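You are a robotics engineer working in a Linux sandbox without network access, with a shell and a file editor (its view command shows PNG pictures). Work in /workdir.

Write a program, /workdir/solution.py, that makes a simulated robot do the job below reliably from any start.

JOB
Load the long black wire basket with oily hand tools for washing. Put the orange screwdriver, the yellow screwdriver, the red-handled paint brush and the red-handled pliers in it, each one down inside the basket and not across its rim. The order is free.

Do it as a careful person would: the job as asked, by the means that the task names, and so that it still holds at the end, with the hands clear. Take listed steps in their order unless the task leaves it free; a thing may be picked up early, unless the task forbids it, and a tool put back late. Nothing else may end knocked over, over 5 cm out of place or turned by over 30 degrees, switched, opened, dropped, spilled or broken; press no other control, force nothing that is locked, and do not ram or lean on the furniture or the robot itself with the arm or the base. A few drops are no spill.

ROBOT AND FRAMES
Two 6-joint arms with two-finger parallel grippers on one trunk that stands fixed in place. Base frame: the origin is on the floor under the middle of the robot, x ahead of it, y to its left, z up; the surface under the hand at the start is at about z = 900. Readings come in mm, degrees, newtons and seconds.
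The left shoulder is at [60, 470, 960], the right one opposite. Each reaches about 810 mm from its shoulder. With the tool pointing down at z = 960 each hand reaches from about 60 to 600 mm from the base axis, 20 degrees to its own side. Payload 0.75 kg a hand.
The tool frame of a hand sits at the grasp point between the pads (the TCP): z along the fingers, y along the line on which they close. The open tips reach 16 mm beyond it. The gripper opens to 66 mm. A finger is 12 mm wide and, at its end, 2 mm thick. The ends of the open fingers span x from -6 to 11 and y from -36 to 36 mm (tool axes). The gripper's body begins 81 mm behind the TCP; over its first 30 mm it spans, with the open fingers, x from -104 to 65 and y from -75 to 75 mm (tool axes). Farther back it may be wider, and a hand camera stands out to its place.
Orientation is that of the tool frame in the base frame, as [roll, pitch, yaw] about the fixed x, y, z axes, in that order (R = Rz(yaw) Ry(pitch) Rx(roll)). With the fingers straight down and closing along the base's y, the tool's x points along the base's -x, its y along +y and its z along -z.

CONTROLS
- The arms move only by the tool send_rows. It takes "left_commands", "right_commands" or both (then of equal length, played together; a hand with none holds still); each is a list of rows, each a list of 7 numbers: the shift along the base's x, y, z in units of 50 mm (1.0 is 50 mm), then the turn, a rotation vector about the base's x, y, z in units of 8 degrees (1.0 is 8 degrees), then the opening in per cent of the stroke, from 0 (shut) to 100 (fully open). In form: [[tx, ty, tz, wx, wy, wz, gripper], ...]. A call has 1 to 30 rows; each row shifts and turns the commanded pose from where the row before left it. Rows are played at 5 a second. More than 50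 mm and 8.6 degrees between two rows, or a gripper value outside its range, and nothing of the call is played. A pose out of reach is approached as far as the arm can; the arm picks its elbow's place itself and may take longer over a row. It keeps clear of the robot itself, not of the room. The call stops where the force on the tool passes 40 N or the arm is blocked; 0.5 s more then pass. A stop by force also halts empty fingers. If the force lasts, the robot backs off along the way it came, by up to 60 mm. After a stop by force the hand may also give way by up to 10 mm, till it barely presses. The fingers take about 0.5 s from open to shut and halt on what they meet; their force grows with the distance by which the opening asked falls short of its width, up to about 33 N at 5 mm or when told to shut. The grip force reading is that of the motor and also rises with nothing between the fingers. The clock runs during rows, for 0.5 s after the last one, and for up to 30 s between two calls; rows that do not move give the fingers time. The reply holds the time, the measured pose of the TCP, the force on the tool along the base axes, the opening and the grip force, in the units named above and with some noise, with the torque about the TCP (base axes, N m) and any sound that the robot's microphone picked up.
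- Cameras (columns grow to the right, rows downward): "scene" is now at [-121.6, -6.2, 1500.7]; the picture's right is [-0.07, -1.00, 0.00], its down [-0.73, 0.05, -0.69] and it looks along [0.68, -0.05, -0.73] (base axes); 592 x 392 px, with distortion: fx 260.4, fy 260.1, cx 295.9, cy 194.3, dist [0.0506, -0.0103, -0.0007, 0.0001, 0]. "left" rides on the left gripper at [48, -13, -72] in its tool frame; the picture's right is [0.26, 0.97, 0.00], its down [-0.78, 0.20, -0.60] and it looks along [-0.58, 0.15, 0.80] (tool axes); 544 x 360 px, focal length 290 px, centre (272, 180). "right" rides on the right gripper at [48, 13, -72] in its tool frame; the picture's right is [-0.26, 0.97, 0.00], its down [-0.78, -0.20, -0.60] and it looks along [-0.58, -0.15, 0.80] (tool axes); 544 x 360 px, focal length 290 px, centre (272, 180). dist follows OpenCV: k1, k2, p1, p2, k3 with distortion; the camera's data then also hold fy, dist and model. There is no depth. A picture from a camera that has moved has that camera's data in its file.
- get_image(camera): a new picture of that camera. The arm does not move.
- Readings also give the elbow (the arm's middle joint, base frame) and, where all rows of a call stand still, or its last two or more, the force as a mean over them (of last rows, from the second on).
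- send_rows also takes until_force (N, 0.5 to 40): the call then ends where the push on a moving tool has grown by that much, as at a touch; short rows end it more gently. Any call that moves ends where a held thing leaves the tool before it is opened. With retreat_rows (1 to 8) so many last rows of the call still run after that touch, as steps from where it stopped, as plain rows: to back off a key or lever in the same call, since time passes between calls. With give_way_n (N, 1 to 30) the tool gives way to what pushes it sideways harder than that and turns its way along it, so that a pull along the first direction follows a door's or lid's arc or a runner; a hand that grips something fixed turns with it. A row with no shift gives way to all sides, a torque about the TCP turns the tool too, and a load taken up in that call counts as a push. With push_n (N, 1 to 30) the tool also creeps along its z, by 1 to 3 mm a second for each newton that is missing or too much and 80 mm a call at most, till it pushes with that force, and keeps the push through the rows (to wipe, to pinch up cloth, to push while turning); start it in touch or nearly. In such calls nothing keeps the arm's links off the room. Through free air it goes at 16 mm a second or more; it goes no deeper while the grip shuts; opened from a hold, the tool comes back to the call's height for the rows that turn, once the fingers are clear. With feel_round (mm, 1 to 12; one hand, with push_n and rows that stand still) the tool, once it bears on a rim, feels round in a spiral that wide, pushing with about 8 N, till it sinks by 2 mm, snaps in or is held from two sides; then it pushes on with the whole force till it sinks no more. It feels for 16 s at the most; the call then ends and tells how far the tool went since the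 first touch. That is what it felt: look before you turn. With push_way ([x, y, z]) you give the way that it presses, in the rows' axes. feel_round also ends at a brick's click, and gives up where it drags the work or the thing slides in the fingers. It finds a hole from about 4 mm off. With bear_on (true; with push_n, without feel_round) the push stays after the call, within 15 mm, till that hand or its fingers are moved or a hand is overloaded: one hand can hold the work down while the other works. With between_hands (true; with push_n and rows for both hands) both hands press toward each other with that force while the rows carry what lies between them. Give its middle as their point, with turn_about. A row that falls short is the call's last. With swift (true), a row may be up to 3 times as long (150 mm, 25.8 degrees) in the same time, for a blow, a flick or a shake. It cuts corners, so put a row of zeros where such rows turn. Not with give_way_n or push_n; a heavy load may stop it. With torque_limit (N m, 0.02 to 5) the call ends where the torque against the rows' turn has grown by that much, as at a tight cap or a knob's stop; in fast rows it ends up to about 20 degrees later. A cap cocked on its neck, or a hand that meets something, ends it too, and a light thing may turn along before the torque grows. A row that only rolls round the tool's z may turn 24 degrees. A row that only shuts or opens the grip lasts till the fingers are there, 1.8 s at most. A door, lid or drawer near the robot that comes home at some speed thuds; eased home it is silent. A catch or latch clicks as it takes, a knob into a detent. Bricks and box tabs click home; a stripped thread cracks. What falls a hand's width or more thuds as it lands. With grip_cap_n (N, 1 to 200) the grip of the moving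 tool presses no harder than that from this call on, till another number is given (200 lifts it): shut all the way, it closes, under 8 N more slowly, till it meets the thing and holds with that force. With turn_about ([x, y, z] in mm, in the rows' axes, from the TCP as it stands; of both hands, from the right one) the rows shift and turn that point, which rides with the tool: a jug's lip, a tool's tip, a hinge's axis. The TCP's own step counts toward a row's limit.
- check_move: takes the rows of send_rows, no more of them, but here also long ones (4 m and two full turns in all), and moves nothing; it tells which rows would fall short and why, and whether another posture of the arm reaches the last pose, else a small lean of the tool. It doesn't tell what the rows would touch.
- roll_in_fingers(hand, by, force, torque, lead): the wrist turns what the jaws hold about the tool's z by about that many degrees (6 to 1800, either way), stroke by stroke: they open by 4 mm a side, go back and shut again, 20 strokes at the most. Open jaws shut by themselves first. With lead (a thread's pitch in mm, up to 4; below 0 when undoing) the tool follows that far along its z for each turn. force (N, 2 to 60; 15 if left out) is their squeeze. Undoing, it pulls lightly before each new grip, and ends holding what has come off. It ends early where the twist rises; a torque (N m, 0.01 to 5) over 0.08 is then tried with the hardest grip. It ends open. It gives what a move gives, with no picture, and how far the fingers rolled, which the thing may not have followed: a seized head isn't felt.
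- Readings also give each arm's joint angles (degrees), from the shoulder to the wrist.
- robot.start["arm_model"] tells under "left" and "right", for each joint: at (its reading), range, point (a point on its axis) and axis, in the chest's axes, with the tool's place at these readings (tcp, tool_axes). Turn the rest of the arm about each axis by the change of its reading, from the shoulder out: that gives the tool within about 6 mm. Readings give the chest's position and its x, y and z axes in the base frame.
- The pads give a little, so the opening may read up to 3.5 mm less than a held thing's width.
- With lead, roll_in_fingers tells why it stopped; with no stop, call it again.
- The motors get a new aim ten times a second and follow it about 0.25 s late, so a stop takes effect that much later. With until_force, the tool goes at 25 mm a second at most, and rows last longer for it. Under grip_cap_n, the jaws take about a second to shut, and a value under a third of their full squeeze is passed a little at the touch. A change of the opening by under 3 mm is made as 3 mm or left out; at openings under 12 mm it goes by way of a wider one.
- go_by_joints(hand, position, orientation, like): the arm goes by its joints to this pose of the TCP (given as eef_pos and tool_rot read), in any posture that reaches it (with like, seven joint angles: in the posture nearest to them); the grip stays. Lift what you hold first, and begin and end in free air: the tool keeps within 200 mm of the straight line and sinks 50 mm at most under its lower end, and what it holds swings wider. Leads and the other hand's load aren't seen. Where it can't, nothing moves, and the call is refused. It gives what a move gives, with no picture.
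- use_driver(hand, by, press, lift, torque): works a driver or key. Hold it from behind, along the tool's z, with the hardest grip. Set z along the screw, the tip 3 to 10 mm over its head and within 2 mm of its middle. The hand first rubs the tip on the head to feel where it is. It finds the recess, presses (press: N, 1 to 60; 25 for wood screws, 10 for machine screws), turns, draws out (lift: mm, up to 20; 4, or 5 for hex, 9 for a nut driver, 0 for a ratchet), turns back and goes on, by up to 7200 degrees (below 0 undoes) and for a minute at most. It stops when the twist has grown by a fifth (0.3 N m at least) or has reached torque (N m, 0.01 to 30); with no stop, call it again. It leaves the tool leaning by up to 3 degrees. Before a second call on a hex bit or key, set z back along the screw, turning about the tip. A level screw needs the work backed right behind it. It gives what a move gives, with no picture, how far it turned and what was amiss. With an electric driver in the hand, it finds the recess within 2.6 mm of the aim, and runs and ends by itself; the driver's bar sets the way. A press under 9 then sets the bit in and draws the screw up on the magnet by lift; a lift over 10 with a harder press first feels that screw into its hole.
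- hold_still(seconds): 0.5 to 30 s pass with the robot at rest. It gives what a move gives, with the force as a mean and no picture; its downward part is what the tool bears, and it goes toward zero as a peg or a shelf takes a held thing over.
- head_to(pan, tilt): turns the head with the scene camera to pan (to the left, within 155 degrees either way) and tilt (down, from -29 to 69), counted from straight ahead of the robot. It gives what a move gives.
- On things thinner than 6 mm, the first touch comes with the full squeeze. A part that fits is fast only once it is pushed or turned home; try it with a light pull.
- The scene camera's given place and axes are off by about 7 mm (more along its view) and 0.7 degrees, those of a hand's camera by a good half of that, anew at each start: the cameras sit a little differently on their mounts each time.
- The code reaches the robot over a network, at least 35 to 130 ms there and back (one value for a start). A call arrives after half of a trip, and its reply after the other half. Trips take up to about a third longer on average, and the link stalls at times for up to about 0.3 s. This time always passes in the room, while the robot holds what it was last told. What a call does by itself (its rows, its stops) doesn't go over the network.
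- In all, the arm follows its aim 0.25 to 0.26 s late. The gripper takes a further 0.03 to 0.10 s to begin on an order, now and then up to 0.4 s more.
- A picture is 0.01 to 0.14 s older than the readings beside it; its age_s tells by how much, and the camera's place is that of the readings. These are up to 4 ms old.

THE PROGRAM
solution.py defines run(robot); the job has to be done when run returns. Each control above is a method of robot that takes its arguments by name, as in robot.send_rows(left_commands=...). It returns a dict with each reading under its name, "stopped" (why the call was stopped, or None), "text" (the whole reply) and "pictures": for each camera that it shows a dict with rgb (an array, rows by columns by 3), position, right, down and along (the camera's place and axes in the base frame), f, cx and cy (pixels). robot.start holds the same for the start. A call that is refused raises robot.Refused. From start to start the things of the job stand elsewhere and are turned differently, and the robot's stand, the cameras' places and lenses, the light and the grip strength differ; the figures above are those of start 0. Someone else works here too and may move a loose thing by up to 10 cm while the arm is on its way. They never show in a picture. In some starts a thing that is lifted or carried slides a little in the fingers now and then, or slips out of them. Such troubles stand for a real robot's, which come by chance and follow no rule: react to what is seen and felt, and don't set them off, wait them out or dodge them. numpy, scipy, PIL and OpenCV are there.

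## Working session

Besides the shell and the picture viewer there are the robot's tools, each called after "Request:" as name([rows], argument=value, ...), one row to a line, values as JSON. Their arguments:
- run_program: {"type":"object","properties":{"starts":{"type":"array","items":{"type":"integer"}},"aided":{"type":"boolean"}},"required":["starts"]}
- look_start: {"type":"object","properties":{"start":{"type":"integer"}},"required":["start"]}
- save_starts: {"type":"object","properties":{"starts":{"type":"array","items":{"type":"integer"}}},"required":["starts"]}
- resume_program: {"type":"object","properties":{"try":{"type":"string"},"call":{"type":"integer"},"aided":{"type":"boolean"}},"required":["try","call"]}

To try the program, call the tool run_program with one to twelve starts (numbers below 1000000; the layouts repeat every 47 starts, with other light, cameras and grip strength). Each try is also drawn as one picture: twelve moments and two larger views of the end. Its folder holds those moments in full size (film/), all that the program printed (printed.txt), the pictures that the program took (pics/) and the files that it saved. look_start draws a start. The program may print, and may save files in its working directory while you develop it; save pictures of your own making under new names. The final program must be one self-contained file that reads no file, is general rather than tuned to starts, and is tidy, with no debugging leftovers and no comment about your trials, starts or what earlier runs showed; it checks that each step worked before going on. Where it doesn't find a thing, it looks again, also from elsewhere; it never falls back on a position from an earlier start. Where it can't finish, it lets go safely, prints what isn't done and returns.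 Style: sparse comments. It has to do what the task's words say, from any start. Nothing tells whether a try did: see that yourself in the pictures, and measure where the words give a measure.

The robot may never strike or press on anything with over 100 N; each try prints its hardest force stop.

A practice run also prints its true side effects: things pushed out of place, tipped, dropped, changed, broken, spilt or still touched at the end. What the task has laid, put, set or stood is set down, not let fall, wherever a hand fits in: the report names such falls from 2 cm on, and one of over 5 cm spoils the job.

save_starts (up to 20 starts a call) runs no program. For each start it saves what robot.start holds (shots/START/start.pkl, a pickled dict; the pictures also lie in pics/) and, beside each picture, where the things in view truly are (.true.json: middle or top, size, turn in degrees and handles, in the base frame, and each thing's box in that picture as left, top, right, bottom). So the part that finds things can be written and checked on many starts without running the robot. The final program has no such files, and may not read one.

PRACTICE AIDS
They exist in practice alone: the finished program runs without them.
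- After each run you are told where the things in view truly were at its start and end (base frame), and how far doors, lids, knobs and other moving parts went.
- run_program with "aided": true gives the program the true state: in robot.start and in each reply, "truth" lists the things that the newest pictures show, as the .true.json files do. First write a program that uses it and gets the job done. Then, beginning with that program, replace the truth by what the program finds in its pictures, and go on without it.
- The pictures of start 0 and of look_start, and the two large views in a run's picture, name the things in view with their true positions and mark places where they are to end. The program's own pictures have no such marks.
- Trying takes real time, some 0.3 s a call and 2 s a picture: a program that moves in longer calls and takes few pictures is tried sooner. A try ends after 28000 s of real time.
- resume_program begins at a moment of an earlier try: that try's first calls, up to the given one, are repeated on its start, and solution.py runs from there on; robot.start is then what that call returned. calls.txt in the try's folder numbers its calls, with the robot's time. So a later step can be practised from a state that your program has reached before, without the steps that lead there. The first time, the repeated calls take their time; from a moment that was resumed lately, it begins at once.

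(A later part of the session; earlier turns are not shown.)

```bash
cd /workdir && cat src/70_job.py dev/devlib.py dev/lib.py dev/logsheet.py dev/t_near.py; cat mk.sh; ls runs
```

```text
# ---------------------------------------------------------------- the job

AREA = np.array([170, -750]), np.array([850, 700])
HAND_ERROR = np.array([12, 14, 7, 3.5, 3.5, 4.5])  # how far a hand may be from where it reads: shift and turn


class Job:
    def __init__(self, robot):
        self.robot = robot
        self.arms = {hand: Arm(robot, hand) for hand in SIDE}
        self.cameras = {hand: HandCamera(arm) for hand, arm in self.arms.items()}
        self.clutter = Clutter()
        self.basket = None
        for arm in self.arms.values():
            self.park(arm)
        view = self.survey()
        sightings = {tool: find_tool(view, tool, *AREA) for tool in TOOLS}
        known = [self.basket.corners(10)] + [s.points(tool) for tool, s in sightings.items() if s]
        for picture in (view, *(camera.first for camera in self.cameras.values())):
            self.clutter.carve(picture, known)

    def park(self, arm):
        arm.swing(np.array([200, 600 * SIDE[arm.hand], 1180.]), rot_z(40 * SIDE[arm.hand]) @ DOWN)

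    def survey(self):
        """Takes a scene picture and updates the basket's place."""
        view = View(self.robot.get_image(camera='scene')['pictures']['scene'])
        for arm in self.arms.values():
            for part in arm.parts():
                view.cover(view.free, part, 0)
        self.basket = find_basket(view, self.basket)
        return view

    def sight(self, hold, lead, reach, yaws=range(0, 360, 6)):
        view = self.cameras[hold.hand].look()
        seen = find_tool(view, hold.tool, lead.point[:2] - reach, lead.point[:2] + reach, yaws)
        return seen if seen and seen.match > .5 and seen.seen > .15 else None

    def approach(self, tool, lead, failed):
        """Brings a hand over the tool, and plans anew as long as things turn out to lie elsewhere."""
        for _ in range(5):
            basket = self.basket
            hold = plan_pick(tool, lead, basket, self.clutter, failed)
            if hold is None:
                raise Trouble('it is out of reach')
            arm = self.arms[hold.hand]
            for other in self.arms.values():
                if other is not arm and other.p[0] > 260:
                    self.park(other)
            arm.set_opening(66)
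            arm.swing(*hold.above(lead, 165))
            self.survey()
            seen = self.sight(hold, lead, 170)
            if seen is None:
                raise Trouble('it was not seen from above')
            offset = seen.middle(tool) - lead.middle(tool)
            if length(offset) < 45 and abs(wrap(seen.yaw - lead.yaw)) < 20 and self.basket is basket:
                return hold, seen
            lead = replace(seen, point=seen.point - offset * (length(offset) < 45))
        raise Trouble('it was seen in a new place each time')

    def grasp(self, hold, seen):
        arm, tool = self.arms[hold.hand], hold.tool
        arm.set_opening(tool.opening)
        for height in (85, 45, 22):
            arm.move(*hold.above(seen, height), step=20 if height > 50 else 10, within=1.5)
            seen = self.sight(hold, seen, 30, seen.yaw + np.arange(-12, 13, 4))
            if seen is None:
                raise Trouble('it is no longer under the hand')
        p, R = hold.above(seen, 12)
        arm.move(p, R, step=6, within=1.)
        arm.touch_down(p, R, p[2] - 40)
        view = self.cameras[arm.hand].look()
        if abs(hold.axes[2, 1]) > .05:
            arm.set_opening(tool.width + 9)
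            arm.touch_down(arm.p, R, arm.p[2] - 25)
        elif tool.height > 15:
            arm.move(*hold.lifted(arm.pose, 4))
        arm.set_opening(0)
        arm.set_opening(0)
        if abs(arm.opening - tool.width + 1) > 6:
            raise Trouble(f'the fingers shut to {arm.opening:.0f} mm')
        arm.load = hold.load()
        arm.follow([hold.lifted(arm.pose, h) for h in np.cumsum([4, 6, 8, 10, 12, 15, 18, 20, 20, 20, 20])])

    def locate_hand(self, arm, prior, spread):
        view = self.cameras[arm.hand].look(empty=not len(arm.load))
        R = view.axes @ self.cameras[arm.hand].axes.T
        for ball in arm.load:
            view.cover(view.free, view.tcp + (ball + 15 * STAR) @ R.T, 0, 3)
        return fit_to_basket(view, self.basket, prior, spread)

    def put_in(self, hold):
        arm = self.arms[hold.hand]
        for _ in range(4):
            basket = self.basket
            drop = plan_drop(hold, basket)
            if drop is None:
                raise Trouble('the basket is out of reach')
            arm.swing(*drop.hover)
            self.survey()
            if self.basket is basket:
                break
        (top, R), (bottom, _) = drop.hover, drop.release
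        aim = lambda share: (top + (bottom - top) * share - fix[:3], rotation(-fix[3:]) @ R)
        fix = np.zeros(6)
        for share, spread in ((0, HAND_ERROR), (.5, HAND_ERROR / 2), (1, HAND_ERROR / 3)):
            fix, wires = self.locate_hand(arm, fix, spread)
            arm.move(*aim(share), step=12, within=1.5)
        arm.set_opening(hold.tool.width + RELEASE)
        arm.load = arm.load[:0]
        arm.send([arm.command] * 3)
        arm.move(*aim(0), step=15)
        self.cameras[arm.hand].look()

    def load(self, tool):
        view = self.survey()
        lead = find_tool(view, tool, *AREA)
        hold, seen = self.approach(tool, lead, [])
        self.grasp(hold, seen)
        self.put_in(hold)
        self.park(self.arms[hold.hand])

    def recover(self):
        for arm in self.arms.values():
            arm.load = arm.load[:0]
            arm.set_opening(max(arm.opening + 10, 30))
            if arm.p[2] < TRAVEL + 20:
                arm.move(*within_reach(arm.hand, arm.p + arm.R[:, 2] * (TRAVEL + 20 - arm.p[2]) / arm.R[2, 2], arm.R), step=15)
            self.park(arm)


def run(robot):
    job = Job(robot)
    for tool in TOOLS:
        for _ in range(2):
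            try:
                job.load(tool)
                break
            except Trouble as trouble:
                print(f'{tool.name}: {trouble}')
                job.recover()


import pickle,time,traceback
np.set_printoptions(precision=1,suppress=True,linewidth=200)
LOG=[];TRUTH={};NOTES=open('notes.txt','w')
TNAME={'pliers':'ring pliers'}
def note(*a): print(*a,file=NOTES,flush=True)
class Spy:
    def __init__(s,robot): s.r=robot; s.start=robot.start; s.Refused=robot.Refused; s.n=0; s.t=0; s.take(robot.start)
    def take(s,r):
        s.t=r.get('t',s.t)
        for t in r.get('truth',[]): TRUTH[t['name']]=dict(t,t=s.t)
    def __getattr__(s,name):
        def call(**k):
            r=getattr(s.r,name)(**k); s.n+=1; s.take(r)
            if name=='get_image': s.pic=r['pictures'][k['camera']]
            if r.get('stopped'): note('   STOP call',s.n,r['stopped'])
            return r
        return call
def fmt(x):
    if isinstance(x,Sighting): return 'S(%s %.0f seen %.2f m %.2f f %.2f)'%(x.point.round(),x.yaw,x.seen,x.match,x.fill)
    if isinstance(x,Hold):
        G=x.axes; return 'H(%s %s t%.0f l%.0f %s)'%(x.hand,x.tool.name[:3],-np.degrees(np.arcsin(G[2,0]/np.hypot(G[2,0],G[2,2]))),np.degrees(np.arcsin(G[2,1])),'+' if G[0,0]>0 else '-')
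    if isinstance(x,Drop): return 'D(c%.0f %s->%s z%s)'%(x.cost,x.hover[0].round(),x.release[0].round(),(x.release[1][:,2]*10).round())
    if isinstance(x,Basket): return 'B(%s %.1f %.2f)'%(x.centre[:2].round(),x.yaw,x.score)
    if isinstance(x,(tuple,list)): return ' '.join(map(fmt,x))
    if isinstance(x,View): return ''
    return str(x)
def truth_of(tool):
    t=TRUTH.get(TNAME.get(tool.name,tool.name))
    return t and 'T(%s yaw %.0f tilt %.0f z %s)'%(t['centre'],t['yaw'],t['tilt'],t['foot_top_z'])
CUR={}
def trace(owner,name,extra=None):
    f=getattr(owner,name) if owner else globals()[name]
    def g(*a,**k):
        for x in a:
            if isinstance(x,Hold): CUR['hold']=x
        r=f(*a,**k); note('%3d %4.0fs'%(SPY.n,SPY.t),name,fmt(r) if r is not None else '-',extra(*a) if extra else ''); return r
    setattr(owner,name,g) if owner else globals().__setitem__(name,g)
_look=HandCamera.look
def _looklog(self,*a,**k):
    v=_look(self,*a,**k); A=self.arm
    LOG.append(dict(kind='hand',n=SPY.n,hand=A.hand,pose=A.pose,opening=A.opening,pic=SPY.pic,truth=dict(TRUTH),shift=self.SHIFTS[self.votes.argmax()],load=A.load.copy(),
                    hold=CUR.get('hold') and (CUR['hold'].tool.name,CUR['hold'].place,CUR['hold'].axes),basket=CUR.get('job') and (CUR['job'].basket.centre,CUR['job'].basket.yaw),by=traceback.extract_stack()[-2].name))
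    return v
HandCamera.look=_looklog
_survey=Job.survey
def _surveylog(self,*a,**k):
    CUR['job']=self; v=_survey(self,*a,**k)
    LOG.append(dict(kind='scene',n=SPY.n,pic=SPY.pic,truth=dict(TRUTH),free=v.free>.5)); return v
Job.survey=_surveylog
arm_state=lambda A:'p%s op %.1f F%s'%(A.p.round(),A.opening,A.force.round())
trace(None,'find_basket'); trace(None,'plan_pick',lambda t,s,*a:fmt(s)); trace(Job,'sight'); trace(Arm,'touch_down',lambda A,p,*a:arm_state(A)+' exp %.0f'%(p[2]-12))
trace(Job,'grasp',lambda j,h,*a:arm_state(j.arms[h.hand])); trace(Job,'locate_hand',lambda j,A,*a:arm_state(A)+' '+str(truth_of(CUR['hold'].tool)))
trace(Job,'put_in',lambda j,h,*a:fmt(CUR.get('drop'))+' '+str(truth_of(h.tool)))
_pd=plan_drop
def plan_drop(*a,**k): CUR['drop']=_pd(*a,**k); return CUR['drop']
_run=run
def run(robot):
    global SPY
    SPY=Spy(robot)
    try: _run(SPY)
    finally: pickle.dump(LOG,open('log.pkl','wb'))
import sys,glob,time; sys.path.insert(0,'/workdir/dev')
import common
from data import *
for _f in sorted(glob.glob('/workdir/src/[1-7]*.py')): exec(compile(open(_f).read(),_f,'exec'))
np.set_printoptions(precision=1,suppress=True,linewidth=200)
NAME={'orange screwdriver':(ORANGE,-30),'yellow screwdriver':(YELLOW,-36.5),'paint brush':(BRUSH,-35),'ring pliers':(PLIERS,0)}
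def true_pose(T,n):
    t=T[n]
    if n=='ring pliers': return np.array(t['centre'])+rot_z(t['yaw'])@np.array([-2.1,41.2,0]),t['yaw']+105
    return np.array(t['centre'])+rot_z(t['yaw'])[:,0]*NAME[n][1],t['yaw']
class FakeRobot:
    def __init__(s,n): s.start=common.load(n)
    def get_image(s,camera): return {'pictures':{camera:s.pic}}
def draw_tool(im,v,tool,point,yaw,col=(0,255,0),k=1):
    for p in tool.handle+[tool.blade]:
        X=point+np.pad(p,((0,0),(0,1)))@rot_z(yaw).T
        cv2.polylines(im,[np.rint(v.project(X).clip(-2000,2000)*k*8).astype(np.int32)],True,col,1,cv2.LINE_AA,3)
import pickle
BYNAME={t.name:t for t in TOOLS}
def logs(pat):
    for f in sorted(glob.glob(f'/workdir/runs/{pat}*/log.pkl')):
        s=int(f.split('start')[1].split('/')[0])
        for e in pickle.load(open(f,'rb')):
            if isinstance(e,dict): e['start']=s; e['run']=f.split('/')[-2]; yield e
_cams={}
def hand_view(e):
    if e['hand'] not in _cams: _cams[e['hand']]=HandCamera(Arm(FakeRobot(0),e['hand']))
    c=_cams[e['hand']]; c.arm.opening=e['opening']; c.votes=-((c.SHIFTS-e['shift'])**2).sum(1)
    v=c.study(View(e['pic']),False); v.R=v.axes@c.axes.T; return v
import sys,glob,pickle,cv2,numpy as np
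sys.path.insert(0,'/workdir/dev'); from data import sheet
ims=[]
for pat,sel in zip(sys.argv[1::2],sys.argv[2::2]):
  L=pickle.load(open(sorted(glob.glob(f'/workdir/runs/{pat}/log.pkl'))[0],'rb')); sel=eval(sel)
  for e in L:
    if not (sel(e) if callable(sel) else e['n'] in sel): continue
    im=e['pic']['rgb'][:,:,::-1]
    if e['kind']=='scene': im=im[50:290,115:478]
    im=cv2.resize(im,(408,270),interpolation=cv2.INTER_AREA); cv2.putText(im,'%s %d %s'%(pat.split('start')[-1],e['n'],e.get('by','')),(4,262),0,.55,(0,255,255),2); ims.append(im)
sheet(ims[:20],4)
exec(open('/workdir/dev/lib.py').read())
ims=[]; show=eval(sys.argv[2]) if len(sys.argv)>2 else ()
for e in logs(sys.argv[1]):
    if e['kind']!='hand' or e['by'] not in('sight','grasp'): continue
    tool=BYNAME[e['hold'][0]]; g,yaw=true_pose(e['truth'],tool.name.replace('pliers','ring pliers')); v=hand_view(e)
    f=find_tool(v,tool,g[:2]-60,g[:2]+60)
    if f is None: print(e['n'],'none'); continue
    print(e['start'],e['n'],tool.name[:3],'z%4.0f'%e['pose'][0][2],((f.point-g*[1,1,0]-UP*(BENCH+tool.height))@rot_z(yaw)).round(),'%4.0f seen %.2f m %.2f f %.2f'%(wrap(f.yaw-yaw),f.seen,f.match,f.fill))
    if e['n'] in show:
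        im=e['pic']['rgb'][:,:,::-1].copy(); p=v.paint(tool,g); im[(p>.3)&(p<.7)]=(255,255,255); draw_tool(im,v,tool,f.point,f.yaw); ims.append(im)
if ims: sheet(ims,3)
#!/bin/bash
cd /workdir; cat "$@" > solution.py
002_start1
004_start0
005_start0
006_start0
007_start0
008_start0
009_start0
009_start1
009_start13
009_start3
009_start4
009_start9
010_start0
010_start12
010_start16
010_start2
010_start20
010_start27
010_start34
010_start5
011_start16
011_start30
012_start0
013_start0
013_start12
013_start13
013_start25
```

```bash
cd /workdir && for s in 0 12 13 25; do echo "== $s"; cat runs/013_start$s/notes.txt; cat runs/013_start$s/printed.txt | tail -20; done; ls runs/013_start0
```

```text
== 0
  3    6s find_basket B([459. -79.] -1.4 0.48) 
  4    6s find_basket B([459. -79.] -1.4 0.48) 
  4    6s plan_pick H(right ora t-22 l0 +) S([275.   3. 917.] 98 seen 1.00 m 0.40 f 0.56)
  8   23s find_basket B([459. -79.] -1.4 0.48) 
  9   23s sight S([256.  -1. 915.] 96 seen 1.00 m 0.75 f 0.71) 
 14   28s sight S([261.  -2. 915.] 95 seen 1.00 m 0.94 f 0.84) 
 18   31s sight S([263.  -2. 917.] 95 seen 0.93 m 0.94 f 0.89) 
 20   33s sight S([264.  -4. 918.] 95 seen 0.90 m 0.89 f 0.84) 
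 31   42s touch_down - p[267.  -5. 919.] op 48.0 F[-0. -0.  4.] exp 917
 42   60s find_basket B([459. -79.] -1.4 0.48) 
 42   60s plan_pick H(right ora t-22 l0 +) S([276.   2. 917.] 97 seen 1.00 m 0.42 f 0.55)
 46   75s find_basket B([459. -79.] -1.4 0.48) 
 47   75s sight S([256.  -1. 915.] 96 seen 1.00 m 0.71 f 0.68) 
 53   81s sight S([261.  -2. 916.] 95 seen 1.00 m 0.95 f 0.86) 
 56   84s sight S([264.  -3. 917.] 95 seen 0.94 m 0.95 f 0.89) 
 59   86s sight S([265.  -5. 917.] 95 seen 0.89 m 0.87 f 0.85) 
 70   95s touch_down - p[266.  -6. 919.] op 48.0 F[ -5. -12.   0.] exp 917
 81  113s find_basket B([459. -79.] -1.4 0.48) 
 81  113s plan_pick H(left pai t-33 l-14 -) S([436. 230. 909.] 90 seen 1.00 m 0.50 f 0.67)
 84  121s find_basket B([459. -79.] -1.4 0.48) 
 85  121s sight S([421. 247. 905.] 89 seen 1.00 m 0.88 f 0.80) 
 89  126s sight S([417. 238. 905.] 88 seen 0.75 m 0.98 f 0.66) 
 92  128s sight S([458. 204. 906.] 86 seen 0.44 m 0.95 f 0.27) 
 95  132s sight S([465. 203. 905.] 88 seen 0.67 m 0.99 f 0.69) 
104  140s touch_down - p[467. 209. 914.] op 42.1 F[-5.  3.  4.] exp 917
109  144s touch_down - p[471. 207. 912.] op 26.9 F[-11.   5.   2.] exp 900
112  149s grasp - p[ 438.  309. 1057.] op 22.2 F[-1. -2. -8.]
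114  153s find_basket B([459. -79.] -1.4 0.48) 
115  153s locate_hand [15.7 -0.5 -3.2 -0.4  1.8 -1.3] [145.8   0.   54.2   0.    0.    0.    0.    0. ] p[ 461.  -37. 1114.] op 22.2 F[-18.  18.  -9.] T([464.0, -6.0, 1102.0] yaw 95 tilt 20 z [1056.0, 1148.0])
120  158s locate_hand [16.6 -0.5 -3.2 -0.5  1.6 -0.8] [143.4   0.   37.    0.    0.    0.    0.    0. ] p[ 442.  -39. 1128.] op 22.2 F[-16.  17. -10.] T([445.0, -8.0, 1113.0] yaw 96 tilt 21 z [1066.0, 1161.0])
123  160s locate_hand [18.3 -0.6 -3.6 -0.4  2.2 -0.9] [154.9   0.   36.9   0.    0.    0.    0.    0. ] p[ 439.  -60. 1089.] op 22.2 F[-2.  2.  2.] T([444.0, -28.0, 1075.0] yaw 96 tilt 20 z [1028.0, 1121.0])
128  166s put_in - D(c213 [ 457.  -39. 1122.]->[ 456.  -81. 1052.] z[ 2. -8. -6.]) T([445.0, -51.0, 912.0] yaw 98 tilt 0 z [904.0, 921.0])
131  176s find_basket B([459. -79.] -1.4 0.48) 
131  176s plan_pick H(right yel t-33 l10 +) S([ 342. -298.  912.] 82 seen 1.00 m 0.68 f 0.68)
134  185s find_basket B([459. -79.] -1.4 0.48) 
135  185s sight S([ 329. -344.  915.] 260 seen 1.00 m 0.93 f 0.81) 
135  185s plan_pick H(right yel t-22 l-10 +) S([ 333. -348.  912.] 260 seen 1.00 m 0.93 f 0.81)
139  199s find_basket B([459. -79.] -1.4 0.48) 
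140  199s sight S([ 319. -353.  911.] 258 seen 1.00 m 0.91 f 0.84) 
145  205s sight S([ 321. -356.  909.] 257 seen 1.00 m 0.91 f 0.81) 
147  206s sight S([ 323. -356.  909.] 257 seen 1.00 m 0.95 f 0.86) 
149  208s sight S([ 325. -357.  909.] 257 seen 1.00 m 0.92 f 0.78) 
157  215s touch_down - p[ 325. -350.  918.] op 41.7 F[-5. -1.  8.] exp 917
162  219s touch_down - p[ 325. -351.  917.] op 28.9 F[-3. -1.  5.] exp 906
165  224s grasp - p[ 307. -279. 1066.] op 17.2 F[-10. -12.  -8.]
168  232s find_basket B([459. -79.] -1.4 0.48) 
169  232s locate_hand [12.6 -3.1 -2.1 -1.1 -1.4 -2.3] [75.6  0.   6.9  0.  39.6  0.   0.   0. ] p[ 453. -275. 1121.] op 17.2 F[-21. -10. -16.] T([455.0, -234.0, 1097.0] yaw 88 tilt 23 z [1046.0, 1149.0])
174  236s locate_hand [12.6 -0.5 -2.6 -2.9 -1.3 -1.8] [70.6  0.   0.   0.  53.3  0.  15.7  0. ] p[ 442. -272. 1122.] op 17.2 F[-2.  0.  2.] T([442.0, -230.0, 1099.0] yaw 92 tilt 20 z [1051.0, 1146.0])
179  241s locate_hand [12.5 -0.5 -4.3 -2.8 -1.8 -1.7] [142.8 117.3   6.   75.4   0.    0.    0.    0. ] p[ 443. -204. 1066.] op 17.2 F[-1. -0. -8.] T([443.0, -161.0, 1045.0] yaw 91 tilt 18 z [1001.0, 1088.0])
186  251s put_in - D(c130 [ 454. -275. 1122.]->[ 457. -133. 1004.] z[  0.   0. -10.]) T([413.0, -83.0, 914.0] yaw 99 tilt 90 z [904.0, 924.0])
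188  256s find_basket B([459. -79.] -1.4 0.48) 
188  256s plan_pick H(right pli t-0 l5 -) S([ 558. -439.  907.] 199 seen 1.00 m 0.70 f 0.57)
191  265s find_basket B([459. -79.] -1.4 0.48) 
192  265s sight S([ 551. -438.  907.] 203 seen 0.31 m 0.83 f 0.24) 
197  270s sight S([ 550. -442.  904.] 201 seen 0.55 m 0.79 f 0.45) 
201  274s sight S([ 552. -444.  904.] 201 seen 0.46 m 0.76 f 0.38) 
206  278s sight S([ 551. -445.  905.] 201 seen 0.41 m 0.74 f 0.34) 
217  287s touch_down - p[ 591. -396.  917.] op 32.4 F[ 6.  2. 10.] exp 916
222  291s touch_down - p[ 592. -396.  917.] op 22.2 F[-7. -2.  6.] exp 905
225  296s grasp - p[ 573. -388. 1066.] op 12.1 F[ 4.  0. -9.]
228  308s find_basket B([459. -79.] -1.4 0.48) 
229  308s locate_hand [10.  -0.3  1.8 -0.2 -2.3  0.3] [  0.  122.7   0.    0.    0.    0.    0.    0. ] p[ 456. -142. 1168.] op 12.1 F[10. 12.  2.] T([445.0, -106.0, 1140.0] yaw -58 tilt 67 z [1050.0, 1231.0])
232  310s locate_hand [11.9 -0.4  2.6  0.  -1.6  0. ] [ 0.  95.5  0.  13.1  0.   0.   0.   0. ] p[ 453. -143. 1166.] op 12.1 F[-12. -15. -12.] T([443.0, -107.0, 1138.0] yaw -58 tilt 65 z [1049.0, 1227.0])
235  312s locate_hand [10.4 -0.3  1.4 -0.2 -2.3  0.3] [  0.  122.9   0.  111.3   0.    0.    0.    0. ] p[ 450. -141. 1112.] op 12.1 F[ -8. -12.  -7.] T([439.0, -104.0, 1083.0] yaw -57 tilt 66 z [994.0, 1173.0])
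243  322s put_in - D(c190 [ 463. -142. 1168.]->[ 463. -142. 1062.] z[ 8.  1. -5.]) T([469.0, -96.0, 917.0] yaw -176 tilt 164 z [897.0, 936.0])
orange screwdriver: the fingers shut to 26 mm
orange screwdriver: the fingers shut to 27 mm
== 12
  3    6s find_basket B([465. -26.] 0.9 0.56) 
  4    6s find_basket B([465. -26.] 0.9 0.56) 
  4    6s plan_pick H(right ora t-33 l0 +) S([251.  96. 917.] 125 seen 1.00 m 0.51 f 0.62)
  8   24s find_basket B([465. -26.] 0.9 0.56) 
  9   24s sight S([270.  45. 920.] 302 seen 1.00 m 0.82 f 0.65) 
  9   24s plan_pick H(right ora t11 l0 +) S([285.  44. 917.] 302 seen 1.00 m 0.82 f 0.65)
 13   38s find_basket B([465. -26.] 0.9 0.56) 
 14   38s sight S([263.  52. 920.] 301 seen 1.00 m 0.66 f 0.77) 
 20   44s sight S([270.  44. 920.] 300 seen 0.94 m 0.96 f 0.79) 
 25   49s sight S([274.  41. 921.] 300 seen 0.94 m 0.94 f 0.83) 
 29   52s sight S([275.  42. 922.] 299 seen 1.00 m 0.87 f 0.82) 
 42   64s touch_down - p[275.  45. 921.] op 48.6 F[ 3.  5. 11.] exp 923
 47   70s grasp - p[ 284.    7. 1080.] op 25.5 F[ -2.  -3. -10.]
 50   80s find_basket B([465. -26.] 0.9 0.56) 
 51   80s locate_hand [24.2  2.4 -5.6 -1.1 -1.4  0.2] [193.7   0.   72.3   0.   32.4   0.    0.    0. ] p[ 476. -135. 1131.] op 25.1 F[19. 11.  8.] T([476.0, -104.0, 1148.0] yaw 93 tilt 42 z [1051.0, 1245.0])
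 54   82s locate_hand [24.3  2.  -5.6 -1.1 -1.4  0.1] [121.8   0.    0.    0.   31.8   0.    0.    0. ] p[ 453. -137. 1136.] op 25.1 F[-20. -10. -15.] T([453.0, -107.0, 1153.0] yaw 92 tilt 43 z [1053.0, 1253.0])
 59   87s locate_hand [20.9 -0.7 -8.  -1.8 -1.7  0.9] [167.   68.3  27.5   0.    0.    0.   10.5   0. ] p[ 453. -103. 1084.] op 25.1 F[15. 11.  7.] T([452.0, -74.0, 1101.0] yaw 93 tilt 44 z [999.0, 1202.0])
 67   97s put_in - D(c163 [ 476. -135. 1132.]->[ 475.  -68. 1021.] z[ 2.  5. -9.]) T([463.0, 9.0, 924.0] yaw 87 tilt 3 z [900.0, 948.0])
 69  104s find_basket B([465. -26.] 0.9 0.56) 
 69  104s plan_pick H(left pai t-22 l0 -) S([352. 375. 909.] 121 seen 1.00 m 0.58 f 0.39)
 72  114s find_basket B([465. -26.] 0.9 0.56) 
 73  114s sight S([338. 369. 911.] 123 seen 1.00 m 0.96 f 0.87) 
 77  119s sight S([340. 368. 910.] 122 seen 0.74 m 0.99 f 0.79) 
 80  122s sight S([341. 368. 909.] 122 seen 0.64 m 1.00 f 0.72) 
 85  125s sight S([341. 367. 909.] 122 seen 0.76 m 1.00 f 0.77) 
 97  136s touch_down - p[339. 371. 916.] op 42.2 F[-0.  5.  8.] exp 917
101  141s grasp - p[ 304.  417. 1068.] op 22.8 F[ 3. -2. -8.]
103  146s find_basket B([465. -26.] 0.9 0.56) 
104  146s locate_hand [0. 0. 0. 0. 0. 0.] [0. 0. 0. 0. 0. 0. 0. 0.] p[ 467.   15. 1154.] op 22.8 F[-19.  14.  -8.] T([470.0, 32.0, 1128.0] yaw 86 tilt 44 z [1045.0, 1210.0])
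109  150s locate_hand [0. 0. 0. 0. 0. 0.] [0. 0. 0. 0. 0. 0. 0. 0.] p[ 464.   16. 1160.] op 22.8 F[ 23. -16.   9.] T([467.0, 33.0, 1135.0] yaw 85 tilt 44 z [1051.0, 1218.0])
112  154s locate_hand [ 0.  0. -0.  0. -0. -0.] [0. 0. 0. 0. 0. 0. 0. 0.] p[ 465.  -26. 1092.] op 23.2 F[-2.  4.  5.] T([468.0, 0.0, 1079.0] yaw 88 tilt 21 z [1032.0, 1127.0])
120  164s put_in - D(c134 [ 464.   15. 1160.]->[ 466.  -66. 1025.] z[ 0. -9. -5.]) T([470.0, -76.0, 943.0] yaw 91 tilt 1 z [933.0, 954.0])
123  172s find_basket B([465. -26.] 0.9 0.56) 
123  172s plan_pick H(right yel t-33 l-20 +) S([ 365. -486.  912.] 270 seen 1.00 m 0.64 f 0.67)
126  180s find_basket B([465. -26.] 0.9 0.56) 
127  180s sight - 
132  191s find_basket B([465. -26.] 0.9 0.56) 
132  191s plan_pick H(right yel t-11 l10 -) S([ 366. -436.  912.] 90 seen 1.00 m 0.62 f 0.68)
135  201s find_basket B([465. -26.] 0.9 0.56) 
136  201s sight S([ 343. -411.  910.] 84 seen 1.00 m 0.94 f 0.86) 
142  207s sight S([ 343. -418.  915.] 83 seen 0.60 m 1.00 f 0.58) 
145  210s sight S([ 343. -420.  914.] 83 seen 0.59 m 1.00 f 0.58) 
147  211s sight S([ 344. -421.  914.] 83 seen 0.60 m 1.00 f 0.61) 
159  222s touch_down - p[ 347. -418.  918.] op 40.7 F[-8. -1. 10.] exp 922
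164  226s touch_down - p[ 348. -418.  917.] op 27.7 F[-7. -0.  8.] exp 906
167  231s grasp - p[ 379. -390. 1068.] op 16.0 F[-15.  -5.  -9.]
170  240s find_basket B([465. -26.] 0.9 0.56) 
171  240s locate_hand [20.3 -0.1 -4.5 -0.4 -0.4  0.7] [168.2   0.   48.4   0.    0.    0.    0.    9.5] p[ 481.  -58. 1153.] op 16.0 F[-19. -14. -12.] T([481.0, -79.0, 1125.0] yaw -91 tilt 33 z [1059.0, 1190.0])
176  245s locate_hand [19.4 -0.1 -4.3 -0.3 -0.8  1.5] [123.6   0.   50.7   0.    0.    0.    0.    0. ] p[ 458.  -58. 1162.] op 16.0 F[-19. -12. -13.] T([458.0, -79.0, 1132.0] yaw -90 tilt 35 z [1063.0, 1201.0])
180  249s locate_hand [ 12.7  -0.2 -10.   -2.   -1.2   2.1] [171.9  72.9  24.8   0.    0.    0.    0.    0. ] p[ 459.  -21. 1101.] op 16.0 F[-14. -11.  -5.] T([458.0, -41.0, 1071.0] yaw -90 tilt 35 z [1002.0, 1140.0])
185  256s put_in - D(c166 [ 478.  -58. 1158.]->[ 477.   15. 1036.] z[ 2.  8. -6.]) T([449.0, 44.0, 949.0] yaw -100 tilt 21 z [902.0, 997.0])
188  265s find_basket B([465. -26.] 0.9 0.56) 
188  265s plan_pick - S([ 759. -375.  907.] 180 seen 1.00 m 0.69 f 0.57)
193  270s find_basket B([465. -26.] 0.9 0.56) 
193  270s plan_pick - S([ 758. -375.  907.] 180 seen 1.00 m 0.72 f 0.59)
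yellow screwdriver: it was not seen from above
pliers: it is out of reach
pliers: it is out of reach
== 13
  3    5s find_basket B([498. -90.] 0.1 0.62) 
  4    5s find_basket B([498. -90.] 0.1 0.62) 
  4    5s plan_pick H(right ora t11 l-30 +) S([395.   8. 917.] 277 seen 1.00 m 0.43 f 0.49)
  8   19s find_basket B([498. -90.] 0.1 0.62) 
  9   19s sight - 
 15   31s find_basket B([498. -90.] 0.1 0.62) 
 15   31s plan_pick H(right ora t11 l-30 +) S([394.   8. 917.] 277 seen 1.00 m 0.43 f 0.49)
 19   43s find_basket B([498. -90.] 0.1 0.62) 
 20   43s sight - 
 26   54s find_basket B([498. -90.] 0.1 0.62) 
 26   54s plan_pick H(left pai t-33 l14 +) S([446. 220. 909.] 57 seen 1.00 m 0.75 f 0.81)
 30   65s find_basket B([498. -90.] 0.1 0.62) 
 31   65s sight S([452. 229. 914.] 56 seen 0.82 m 0.94 f 0.83) 
 37   71s sight S([447. 226. 918.] 55 seen 0.80 m 1.00 f 0.85) 
 39   73s sight S([447. 225. 917.] 55 seen 0.78 m 1.00 f 0.86) 
 44   76s sight - 
 51   91s find_basket B([498. -90.] 0.1 0.62) 
 51   91s plan_pick H(left pai t-33 l7 +) S([420. 286. 909.] 60 seen 1.00 m 0.81 f 0.85)
 55  104s find_basket B([498. -90.] 0.1 0.62) 
 56  104s sight S([423. 297. 914.] 60 seen 0.86 m 0.90 f 0.90) 
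 60  108s sight S([421. 294. 917.] 59 seen 0.81 m 1.00 f 0.88) 
 62  110s sight S([420. 293. 916.] 59 seen 0.79 m 1.00 f 0.85) 
 64  111s sight S([419. 292. 915.] 59 seen 0.80 m 1.00 f 0.85) 
 77  122s touch_down - p[416. 286. 923.] op 42.5 F[-2. -1.  6.] exp 924
 82  125s touch_down - p[416. 287. 922.] op 27.0 F[ 1. -5.  7.] exp 911
 85  130s grasp - p[ 345.  208. 1072.] op 21.8 F[-6. 11. -7.]
 88  139s find_basket B([498. -90.] 0.1 0.62) 
 89  139s locate_hand [ 0.  -8.8  0.1 -1.3 -0.  -0.3] [ 0.   0.   0.   0.   0.  46.1  0.  52.4] p[ 506.  135. 1150.] op 21.8 F[ 16. -17.   9.] T([511.0, 103.0, 1122.0] yaw -93 tilt 60 z [1048.0, 1197.0])
 91  141s locate_hand [  0.  -21.4   0.5   0.4  -0.    0.3] [ 0.   0.   0.   0.   0.  16.   0.  21.7] p[ 502.  145. 1164.] op 21.8 F[ 16. -15.  10.] T([507.0, 112.0, 1137.0] yaw -93 tilt 61 z [1063.0, 1211.0])
 96  145s locate_hand [-0.4 -5.9  3.  -0.7  0.4 -0.4] [  0.    0.    0.   15.6   0.  158.9   0.   93.7] p[ 501.   94. 1103.] op 21.8 F[1. 1. 4.] T([507.0, 62.0, 1076.0] yaw -93 tilt 59 z [1003.0, 1149.0])
102  153s put_in - D(c176 [ 502.  137. 1163.]->[ 503.    2. 1051.] z[ 7. -2. -7.]) T([513.0, -13.0, 912.0] yaw -89 tilt 0 z [904.0, 921.0])
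105  161s find_basket B([498. -90.] 0.1 0.62) 
105  161s plan_pick H(right yel t22 l0 -) S([ 334. -389.  912.] 100 seen 1.00 m 0.74 f 0.83)
108  173s find_basket B([498. -90.] 0.1 0.62) 
109  173s sight S([ 345. -402.  914.] 94 seen 0.84 m 0.92 f 0.73) 
113  177s sight S([ 341. -400.  916.] 95 seen 0.76 m 0.95 f 0.71) 
118  181s sight S([ 339. -395.  914.] 95 seen 0.69 m 0.96 f 0.62) 
120  182s sight S([ 339. -393.  912.] 96 seen 0.69 m 0.96 f 0.62) 
129  189s touch_down - p[ 341. -391.  916.] op 43.3 F[-2. -4. 14.] exp 919
133  194s grasp - p[ 346. -454. 1066.] op 17.8 F[ -7.   2. -10.]
135  198s find_basket B([498. -90.] 0.1 0.62) 
136  198s locate_hand [-1.1 -0.   0.2 -0.2  1.6  2.2] [ 0.  73.9  0.  79.3  0.   0.   0.   0. ] p[ 512. -340. 1155.] op 17.8 F[-20. -10. -18.] T([511.0, -314.0, 1120.0] yaw 95 tilt 42 z [1043.0, 1197.0])
140  200s locate_hand [-1.6 -0.   0.1 -0.2  1.7  2.1] [ 0.  59.6  0.  71.4  0.   0.   0.   0. ] p[ 511. -342. 1159.] op 17.8 F[ -2.  -1. -11.] T([513.0, -316.0, 1124.0] yaw 91 tilt 43 z [1047.0, 1201.0])
145  205s locate_hand [  0.  -10.4   0.4  -1.8   1.9   1.4] [ 0.  85.8  0.  76.3  0.   0.  62.8  0. ] p[ 511. -264. 1088.] op 17.8 F[9. 7. 9.] T([513.0, -239.0, 1052.0] yaw 90 tilt 43 z [974.0, 1131.0])
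153  216s put_in - D(c149 [ 511. -342. 1158.]->[ 510. -183. 1026.] z[ 3. -3. -9.]) T([530.0, -104.0, 920.0] yaw 86 tilt 90 z [904.0, 936.0])
155  223s find_basket B([498. -90.] 0.1 0.62) 
155  223s plan_pick H(right pli t-22 l0 -) S([ 578. -521.  907.] 30 seen 1.00 m 0.79 f 0.50)
158  230s find_basket B([498. -90.] 0.1 0.62) 
159  230s sight S([ 594. -520.  906.] 29 seen 1.00 m 0.90 f 0.74) 
165  236s sight S([ 589. -517.  907.] 29 seen 0.59 m 0.92 f 0.50) 
170  240s sight S([ 587. -516.  907.] 29 seen 0.47 m 0.91 f 0.39) 
173  242s sight S([ 586. -515.  906.] 30 seen 0.46 m 0.89 f 0.39) 
184  251s touch_down - p[ 557. -565.  917.] op 31.4 F[-9.  3.  4.] exp 916
188  256s grasp - p[ 535. -516. 1069.] op 11.8 F[ 2. -0. -9.]
190  261s find_basket B([498. -90.] 0.1 0.62) 
191  261s locate_hand [-1.6 -0.  -0.4 -0.5  0.4  1. ] [ 0.  86.8  0.   0.   0.   0.   0.   0. ] p[ 503. -152. 1179.] op 11.8 F[14. 19.  7.] T([498.0, -131.0, 1147.0] yaw -60 tilt 65 z [1048.0, 1246.0])
194  263s locate_hand [-1.4 -0.  -0.3 -0.4  0.4  1. ] [ 0.  84.8  0.   0.   0.   0.   0.   0. ] p[ 505. -152. 1176.] op 11.8 F[  0.  -2. -11.] T([501.0, -132.0, 1144.0] yaw -61 tilt 65 z [1045.0, 1243.0])
199  267s locate_hand [-1.2 -0.  -1.3 -0.6 -0.5  0.4] [  0.  119.6   0.   11.7   0.    0.    0.    0. ] p[ 505. -152. 1124.] op 11.8 F[ -9. -11.  -6.] T([502.0, -133.0, 1093.0] yaw -62 tilt 65 z [994.0, 1191.0])
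206  274s put_in - D(c213 [ 504. -153. 1175.]->[ 504. -153. 1074.] z[ 9. -1. -5.]) T([485.0, -119.0, 922.0] yaw -17 tilt 19 z [896.0, 948.0])
orange screwdriver: it was not seen from above
orange screwdriver: it was not seen from above
paint brush: it is no longer under the hand
== 25
  3    5s find_basket B([432.  41.] 1.9 0.47) 
  4    5s find_basket B([432.  41.] 1.9 0.47) 
  4    5s plan_pick H(left ora t-0 l30 -) S([340. -17. 917.] 266 seen 1.00 m 0.31 f 0.43)
  8   21s find_basket B([432.  41.] 1.9 0.47) 
  9   21s sight S([364. -14. 918.] 264 seen 0.73 m 0.50 f 0.44) 
 13   25s sight S([364. -14. 919.] 266 seen 0.57 m 0.63 f 0.43) 
 18   29s sight S([363. -15. 920.] 269 seen 0.52 m 0.59 f 0.40) 
 21   32s sight S([362. -16. 922.] 270 seen 0.54 m 0.60 f 0.43) 
 30   39s touch_down - p[358. -19. 929.] op 47.5 F[-3.  2.  8.] exp 932
 35   43s touch_down - p[360. -20. 928.] op 33.4 F[ 1. -6. 10.] exp 916
 44   61s find_basket B([432.  41.] 1.9 0.47) 
 44   61s plan_pick H(left ora t-0 l30 -) S([341. -17. 917.] 272 seen 1.00 m 0.32 f 0.44)
 48   73s find_basket B([432.  41.] 1.9 0.47) 
 49   73s sight S([367. -13. 918.] 267 seen 0.74 m 0.55 f 0.42) 
 55   79s sight S([364. -12. 921.] 270 seen 0.58 m 0.61 f 0.45) 
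 58   82s sight S([364. -14. 921.] 273 seen 0.53 m 0.56 f 0.42) 
 61   84s sight S([364. -15. 923.] 274 seen 0.55 m 0.62 f 0.44) 
 73   94s touch_down - p[359. -16. 930.] op 47.3 F[ 2. -9. 12.] exp 933
 78   98s touch_down - p[363. -16. 929.] op 33.2 F[-4.  8.  4.] exp 917
 87  116s find_basket B([432.  41.] 1.9 0.47) 
 87  116s plan_pick H(left pai t-11 l0 -) S([310. 296. 909.] 270 seen 1.00 m 0.73 f 0.63)
 90  125s find_basket B([432.  41.] 1.9 0.47) 
 91  125s sight S([325. 304. 911.] 267 seen 0.98 m 0.77 f 0.76) 
 94  128s sight S([327. 301. 908.] 267 seen 0.77 m 0.79 f 0.67) 
 98  131s sight S([328. 300. 909.] 267 seen 0.70 m 0.86 f 0.68) 
100  132s sight S([327. 300. 909.] 267 seen 0.73 m 0.89 f 0.72) 
111  142s touch_down - p[326. 296. 918.] op 41.8 F[ 2. -6. 11.] exp 917
115  147s grasp - p[ 322.  268. 1069.] op 22.0 F[-10.  10.  -9.]
118  156s find_basket B([432.  41.] 1.9 0.47) 
119  156s locate_hand [-20.7  -1.   -2.6  -0.1   0.7   2.3] [  0.  112.2   0.   50.8   0.    0.    0.    0. ] p[ 431.   83. 1137.] op 22.0 F[-15.  10.  -8.] T([424.0, 105.0, 1116.0] yaw 100 tilt 31 z [1051.0, 1182.0])
124  160s locate_hand [-30.5  -1.4  -3.   -0.1   4.2   2.2] [  0.    0.    0.  120.2   0.    0.    0.    0. ] p[ 454.   85. 1138.] op 22.0 F[-0.  0. -9.] T([449.0, 107.0, 1117.0] yaw 97 tilt 32 z [1050.0, 1184.0])
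129  164s locate_hand [-18.9  -0.9  -1.5  -0.8   3.3   3.2] [126.2  75.8   0.    9.3   0.    0.    0.    0. ] p[ 463.   44. 1078.] op 22.0 F[11. -9. -1.] T([460.0, 65.0, 1056.0] yaw 95 tilt 33 z [988.0, 1123.0])
137  174s put_in - D(c97 [ 431.   84. 1142.]->[ 434.   -1. 1000.] z[ 0. -7. -8.]) T([450.0, 13.0, 912.0] yaw 94 tilt 0 z [904.0, 921.0])
140  182s find_basket B([432.  41.] 1.9 0.47) 
140  182s plan_pick H(right yel t-0 l0 +) S([ 394. -326.  912.] 159 seen 1.00 m 0.89 f 0.82)
143  192s find_basket B([432.  41.] 1.9 0.47) 
144  192s sight S([ 407. -327.  912.] 161 seen 1.00 m 0.87 f 0.84) 
149  197s sight S([ 410. -331.  913.] 161 seen 1.00 m 0.90 f 0.90) 
152  199s sight S([ 411. -333.  913.] 160 seen 1.00 m 0.94 f 0.88) 
154  201s sight S([ 411. -334.  913.] 160 seen 1.00 m 0.96 f 0.90) 
162  207s touch_down - p[ 414. -334.  917.] op 41.8 F[ 9.  3. 12.] exp 917
166  212s grasp - p[ 414. -336. 1064.] op 15.8 F[ 1.  1. -8.]
168  217s find_basket B([432.  41.] 1.9 0.47) 
169  217s locate_hand [-22.7   5.5  -3.3   0.5  -1.2  -1.1] [133.3  87.3 140.4   0.   40.4   0.    0.    0. ] p[ 449.  -61. 1093.] op 15.6 F[-15. -16.  -9.] T([450.0, -23.0, 1104.0] yaw 94 tilt 35 z [1042.0, 1165.0])
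174  221s locate_hand [-18.5   5.8  -4.7   0.1   0.3  -2.1] [165.8   0.  151.    0.   24.3   0.    0.    0. ] p[ 471.  -68. 1098.] op 15.6 F[-7. -8. -9.] T([471.0, -30.0, 1108.0] yaw 95 tilt 34 z [1047.0, 1170.0])
179  225s locate_hand [-19.9   5.8  -7.   -0.1   0.2  -1.3] [103.6  83.5 142.4   0.    0.    0.    0.    0. ] p[ 466.  -42. 1061.] op 15.6 F[-2. -1. -8.] T([464.0, -5.0, 1071.0] yaw 98 tilt 36 z [1008.0, 1135.0])
186  232s put_in - D(c177 [ 448.  -61. 1097.]->[ 447.  -14. 1017.] z[ 3.  3. -9.]) T([488.0, 37.0, 914.0] yaw 88 tilt 90 z [904.0, 924.0])
189  240s find_basket B([432.  41.] 1.9 0.47) 
189  240s plan_pick H(right pli t-33 l0 -) S([ 564. -493.  907.] 48 seen 1.00 m 0.57 f 0.20)
192  249s find_basket B([432.  41.] 1.9 0.47) 
193  249s sight S([ 579. -496.  903.] 51 seen 1.00 m 0.90 f 0.67) 
199  255s sight S([ 580. -501.  905.] 51 seen 0.59 m 0.92 f 0.44) 
203  259s sight S([ 581. -504.  906.] 49 seen 0.50 m 0.95 f 0.40) 
206  261s sight S([ 581. -506.  906.] 48 seen 0.49 m 0.95 f 0.39) 
218  271s touch_down - p[ 568. -560.  912.] op 31.9 F[12.  2.  8.] exp 915
222  276s grasp - p[ 549. -474. 1062.] op 11.9 F[ 1. -2. -8.]
224  281s find_basket B([432.  41.] 1.9 0.47) 
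225  281s locate_hand [-6.  -0.3 -1.6  0.2  1.7 -0.5] [ 0. 94.  0.  0.  0.  0.  0.  0.] p[ 440.  -91. 1186.] op 11.9 F[12. 25.  9.] T([427.0, -56.0, 1170.0] yaw -58 tilt 69 z [1062.0, 1277.0])
230  285s locate_hand [-6.4 -0.3 -1.7  0.2  1.8 -0.6] [ 0.  62.5  0.   0.   0.   0.   0.   0. ] p[ 448.  -90. 1185.] op 11.9 F[ 8. 18.  2.] T([436.0, -55.0, 1167.0] yaw -58 tilt 71 z [1060.0, 1275.0])
234  288s locate_hand [-6.9 -0.3 -1.8  0.2  1.9 -0.7] [  0.  143.7   0.    0.    0.    0.    0.    0. ] p[ 449.  -59. 1130.] op 11.9 F[-0.  2. -9.] T([436.0, -25.0, 1113.0] yaw -58 tilt 70 z [1005.0, 1220.0])
239  295s put_in - D(c226 [ 443.  -90. 1181.]->[ 440.  -28. 1077.] z[ 8. -2. -5.]) T([469.0, -2.0, 929.0] yaw -165 tilt 168 z [913.0, 946.0])
orange screwdriver: the fingers shut to 33 mm
orange screwdriver: the fingers shut to 33 mm
calls.txt
film
film.png
log.pkl
notes.txt
pics
printed.txt
solution.py
```

```bash
cd /workdir && python3 dev/t_near.py 013_start13 '(9,20)'; python3 dev/t_near.py 013_start12 '(127,)' | tail -12
```

```text
13 9 ora z1096 [-23.   9.   3.]   -2 seen 1.00 m 0.43 f 0.73
13 20 ora z1092 [-18.   7.   3.]   -2 seen 1.00 m 0.39 f 0.68
13 31 pai z1084 [  1. -10.   5.]   -1 seen 0.82 m 0.94 f 0.84
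13 37 pai z1008 [-3. -7.  9.]   -2 seen 0.80 m 1.00 f 0.85
13 39 pai z 974 [-5. -8.  8.]   -2 seen 0.78 m 1.00 f 0.84
13 44 pai z 951 [-0. -8.  2.]   -2 seen 0.21 m 1.00 f 0.28
13 56 pai z1087 [ 3. -8.  5.]   -1 seen 0.87 m 0.90 f 0.89
13 60 pai z1008 [-1. -7.  8.]   -2 seen 0.81 m 1.00 f 0.88
13 62 pai z 973 [-3. -7.  7.]   -2 seen 0.79 m 1.00 f 0.85
13 64 pai z 947 [-4. -7.  6.]   -2 seen 0.80 m 1.00 f 0.85
13 78 pai z 923 [-5. -7.  4.]   -2 seen 0.76 m 1.00 f 0.88
13 109 yel z1084 [-19.  -4.   2.]   -3 seen 0.84 m 0.92 f 0.73
13 113 yel z1004 [-16.  -1.   4.]   -2 seen 0.76 m 0.95 f 0.71
13 118 yel z 969 [-12.   1.   2.]   -2 seen 0.69 m 0.96 f 0.63
13 120 yel z 942 [-9.  1.  0.]   -1 seen 0.69 m 0.96 f 0.63
13 130 yel z 916 [-56.   2.  -1.]  178 seen 0.71 m 0.93 f 0.63
13 159 pli z1076 [ 11. -13.  -1.]    1 seen 1.00 m 0.90 f 0.76
13 165 pli z 998 [ 7. -8. -0.]    1 seen 0.59 m 0.92 f 0.49
13 170 pli z 963 [ 7. -7. -0.]    1 seen 0.48 m 0.91 f 0.39
13 173 pli z 938 [ 6. -5. -1.]    2 seen 0.46 m 0.89 f 0.39
13 185 pli z 917 [ 7. -5. -1.]    1 seen 0.35 m 0.87 f 0.27
12 43 ora z 921 [-17.  -4.   4.]   -3 seen 0.99 m 0.47 f 0.77
12 73 pai z1083 [2. 5. 2.]    3 seen 1.00 m 0.96 f 0.89
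12 77 pai z1002 [0. 3. 1.]    2 seen 0.78 m 0.99 f 0.76
12 80 pai z 961 [-1.  2.  1.]    2 seen 0.65 m 1.00 f 0.71
12 85 pai z 941 [-2.  2.  0.]    2 seen 0.76 m 1.00 f 0.75
12 98 pai z 916 [-1.  2. -1.]    2 seen 0.78 m 0.99 f 0.77
12 127 yel z1090 [ 2. 17. -4.]   -2 seen 1.00 m 0.54 f 0.63
12 136 yel z1083 [10.  6. -2.]   -1 seen 1.00 m 0.94 f 0.83
12 142 yel z1004 [4. 6. 3.]   -2 seen 0.60 m 1.00 f 0.59
12 145 yel z 968 [2. 5. 2.]   -2 seen 0.59 m 1.00 f 0.57
12 147 yel z 945 [1. 4. 2.]   -2 seen 0.60 m 1.00 f 0.57
12 160 yel z 918 [ 0.  3. -0.]   -3 seen 0.63 m 1.00 f 0.60
```

```bash
cd /workdir && python3 dev/t_near.py '013_start1[23]' '(9,20,127,43,130,14)' >/dev/null; cat dev/data.py dev/common.py dev/t_paint.py
```

```text
import pickle,glob,numpy as np,cv2
def pics(run):
    for f in sorted(glob.glob(f'/workdir/runs/{run}_*/log.pkl')):
        s=int(f.split('start')[1].split('/')[0])
        for e in pickle.load(open(f,'rb')):
            if e[0]=='pic': yield (s,)+e[1:]
def sheet(ims,n=4,name='z'):
    ims=list(ims)
    while len(ims)%n: ims.append(ims[0]*0)
    cv2.imwrite(f'/workdir/pics/{name}.png',np.vstack([np.hstack(ims[i:i+n]) for i in range(0,len(ims),n)]))
import cv2,numpy as np,pickle,json
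def load(s): return pickle.load(open(f'/workdir/shots/{s}/start.pkl','rb'))
def truth(s):
    T={}
    for c in ['scene','left','right']:
        for t in json.load(open(f'/workdir/shots/{s}/pics/000_{c}.true.json'))['things']:
            T.setdefault(t['name'],t)
    return T
def KD(p):
    K=np.array([[p['f'],0,p['cx']],[0,p.get('fy',p['f']),p['cy']],[0,0,1.]])
    return K,np.array(p.get('dist',np.zeros(5)),float)
def Rof(p): return np.array([p['right'],p['down'],p['along']],float)
def ray(p,uv):
    K,D=KD(p); uv=np.asarray(uv,float).reshape(-1,1,2)
    n=cv2.undistortPoints(uv,K,D).reshape(-1,2)
    return np.c_[n,np.ones(len(n))]@Rof(p)
def onz(p,uv,z):
    r=ray(p,uv); o=np.array(p['position'])
    return o+r*((z-o[2])/r[:,2])[:,None]
def proj(p,X):
    K,D=KD(p); X=(np.asarray(X,float).reshape(-1,3)-np.array(p['position']))@Rof(p).T
    return cv2.projectPoints(X,np.zeros(3),np.zeros(3),K,D)[0].reshape(-1,2)
exec(open('/workdir/dev/lib.py').read())
ims=[]
n=sys.argv[1]; tool=NAME[n][0]
for s in range(0,36,3):
    pic=common.load(s)['pictures']['scene']; T=common.truth(s); v=View(pic)
    g,yaw=true_pose(T,n); f=find_tool(v,tool,np.array([180,-750]),np.array([850,700]))
    u=v.project(g+rot_z(yaw)[:,0]*(tool.butt+tool.tip)/2).astype(int)
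    K=np.array([[v.f,0,v.centre[0]],[0,pic['fy'],v.centre[1]],[0,0,1]]); S=K.copy(); S[1,1]=v.f
    rgb=cv2.undistort(pic['rgb'],K,np.array(pic['dist']),None,S)[:,:,::-1]
    p=(np.dstack([v.paint(tool)]*3)*255).astype(np.uint8)
    a=cv2.resize(rgb,None,fx=3,fy=3,interpolation=cv2.INTER_CUBIC); b=cv2.resize(p,None,fx=3,fy=3,interpolation=cv2.INTER_NEAREST)
    draw_tool(b,v,tool,f.point,f.yaw,k=3)
    c=lambda im: im[(u[1]-18)*3:(u[1]+18)*3,(u[0]-60)*3:(u[0]+60)*3]
    X=g+np.outer(np.linspace(-60,-10,20),rot_z(yaw)[:,0])
    print(s,np.median(np.stack([v.sample(np.ascontiguousarray(v.hsv[...,i]),X) for i in range(3)],1),0)*[1,100,1],f.match,wrap(f.yaw-yaw))
    ims.append(np.vstack([c(a),c(b)]))
sheet(ims,4)
```

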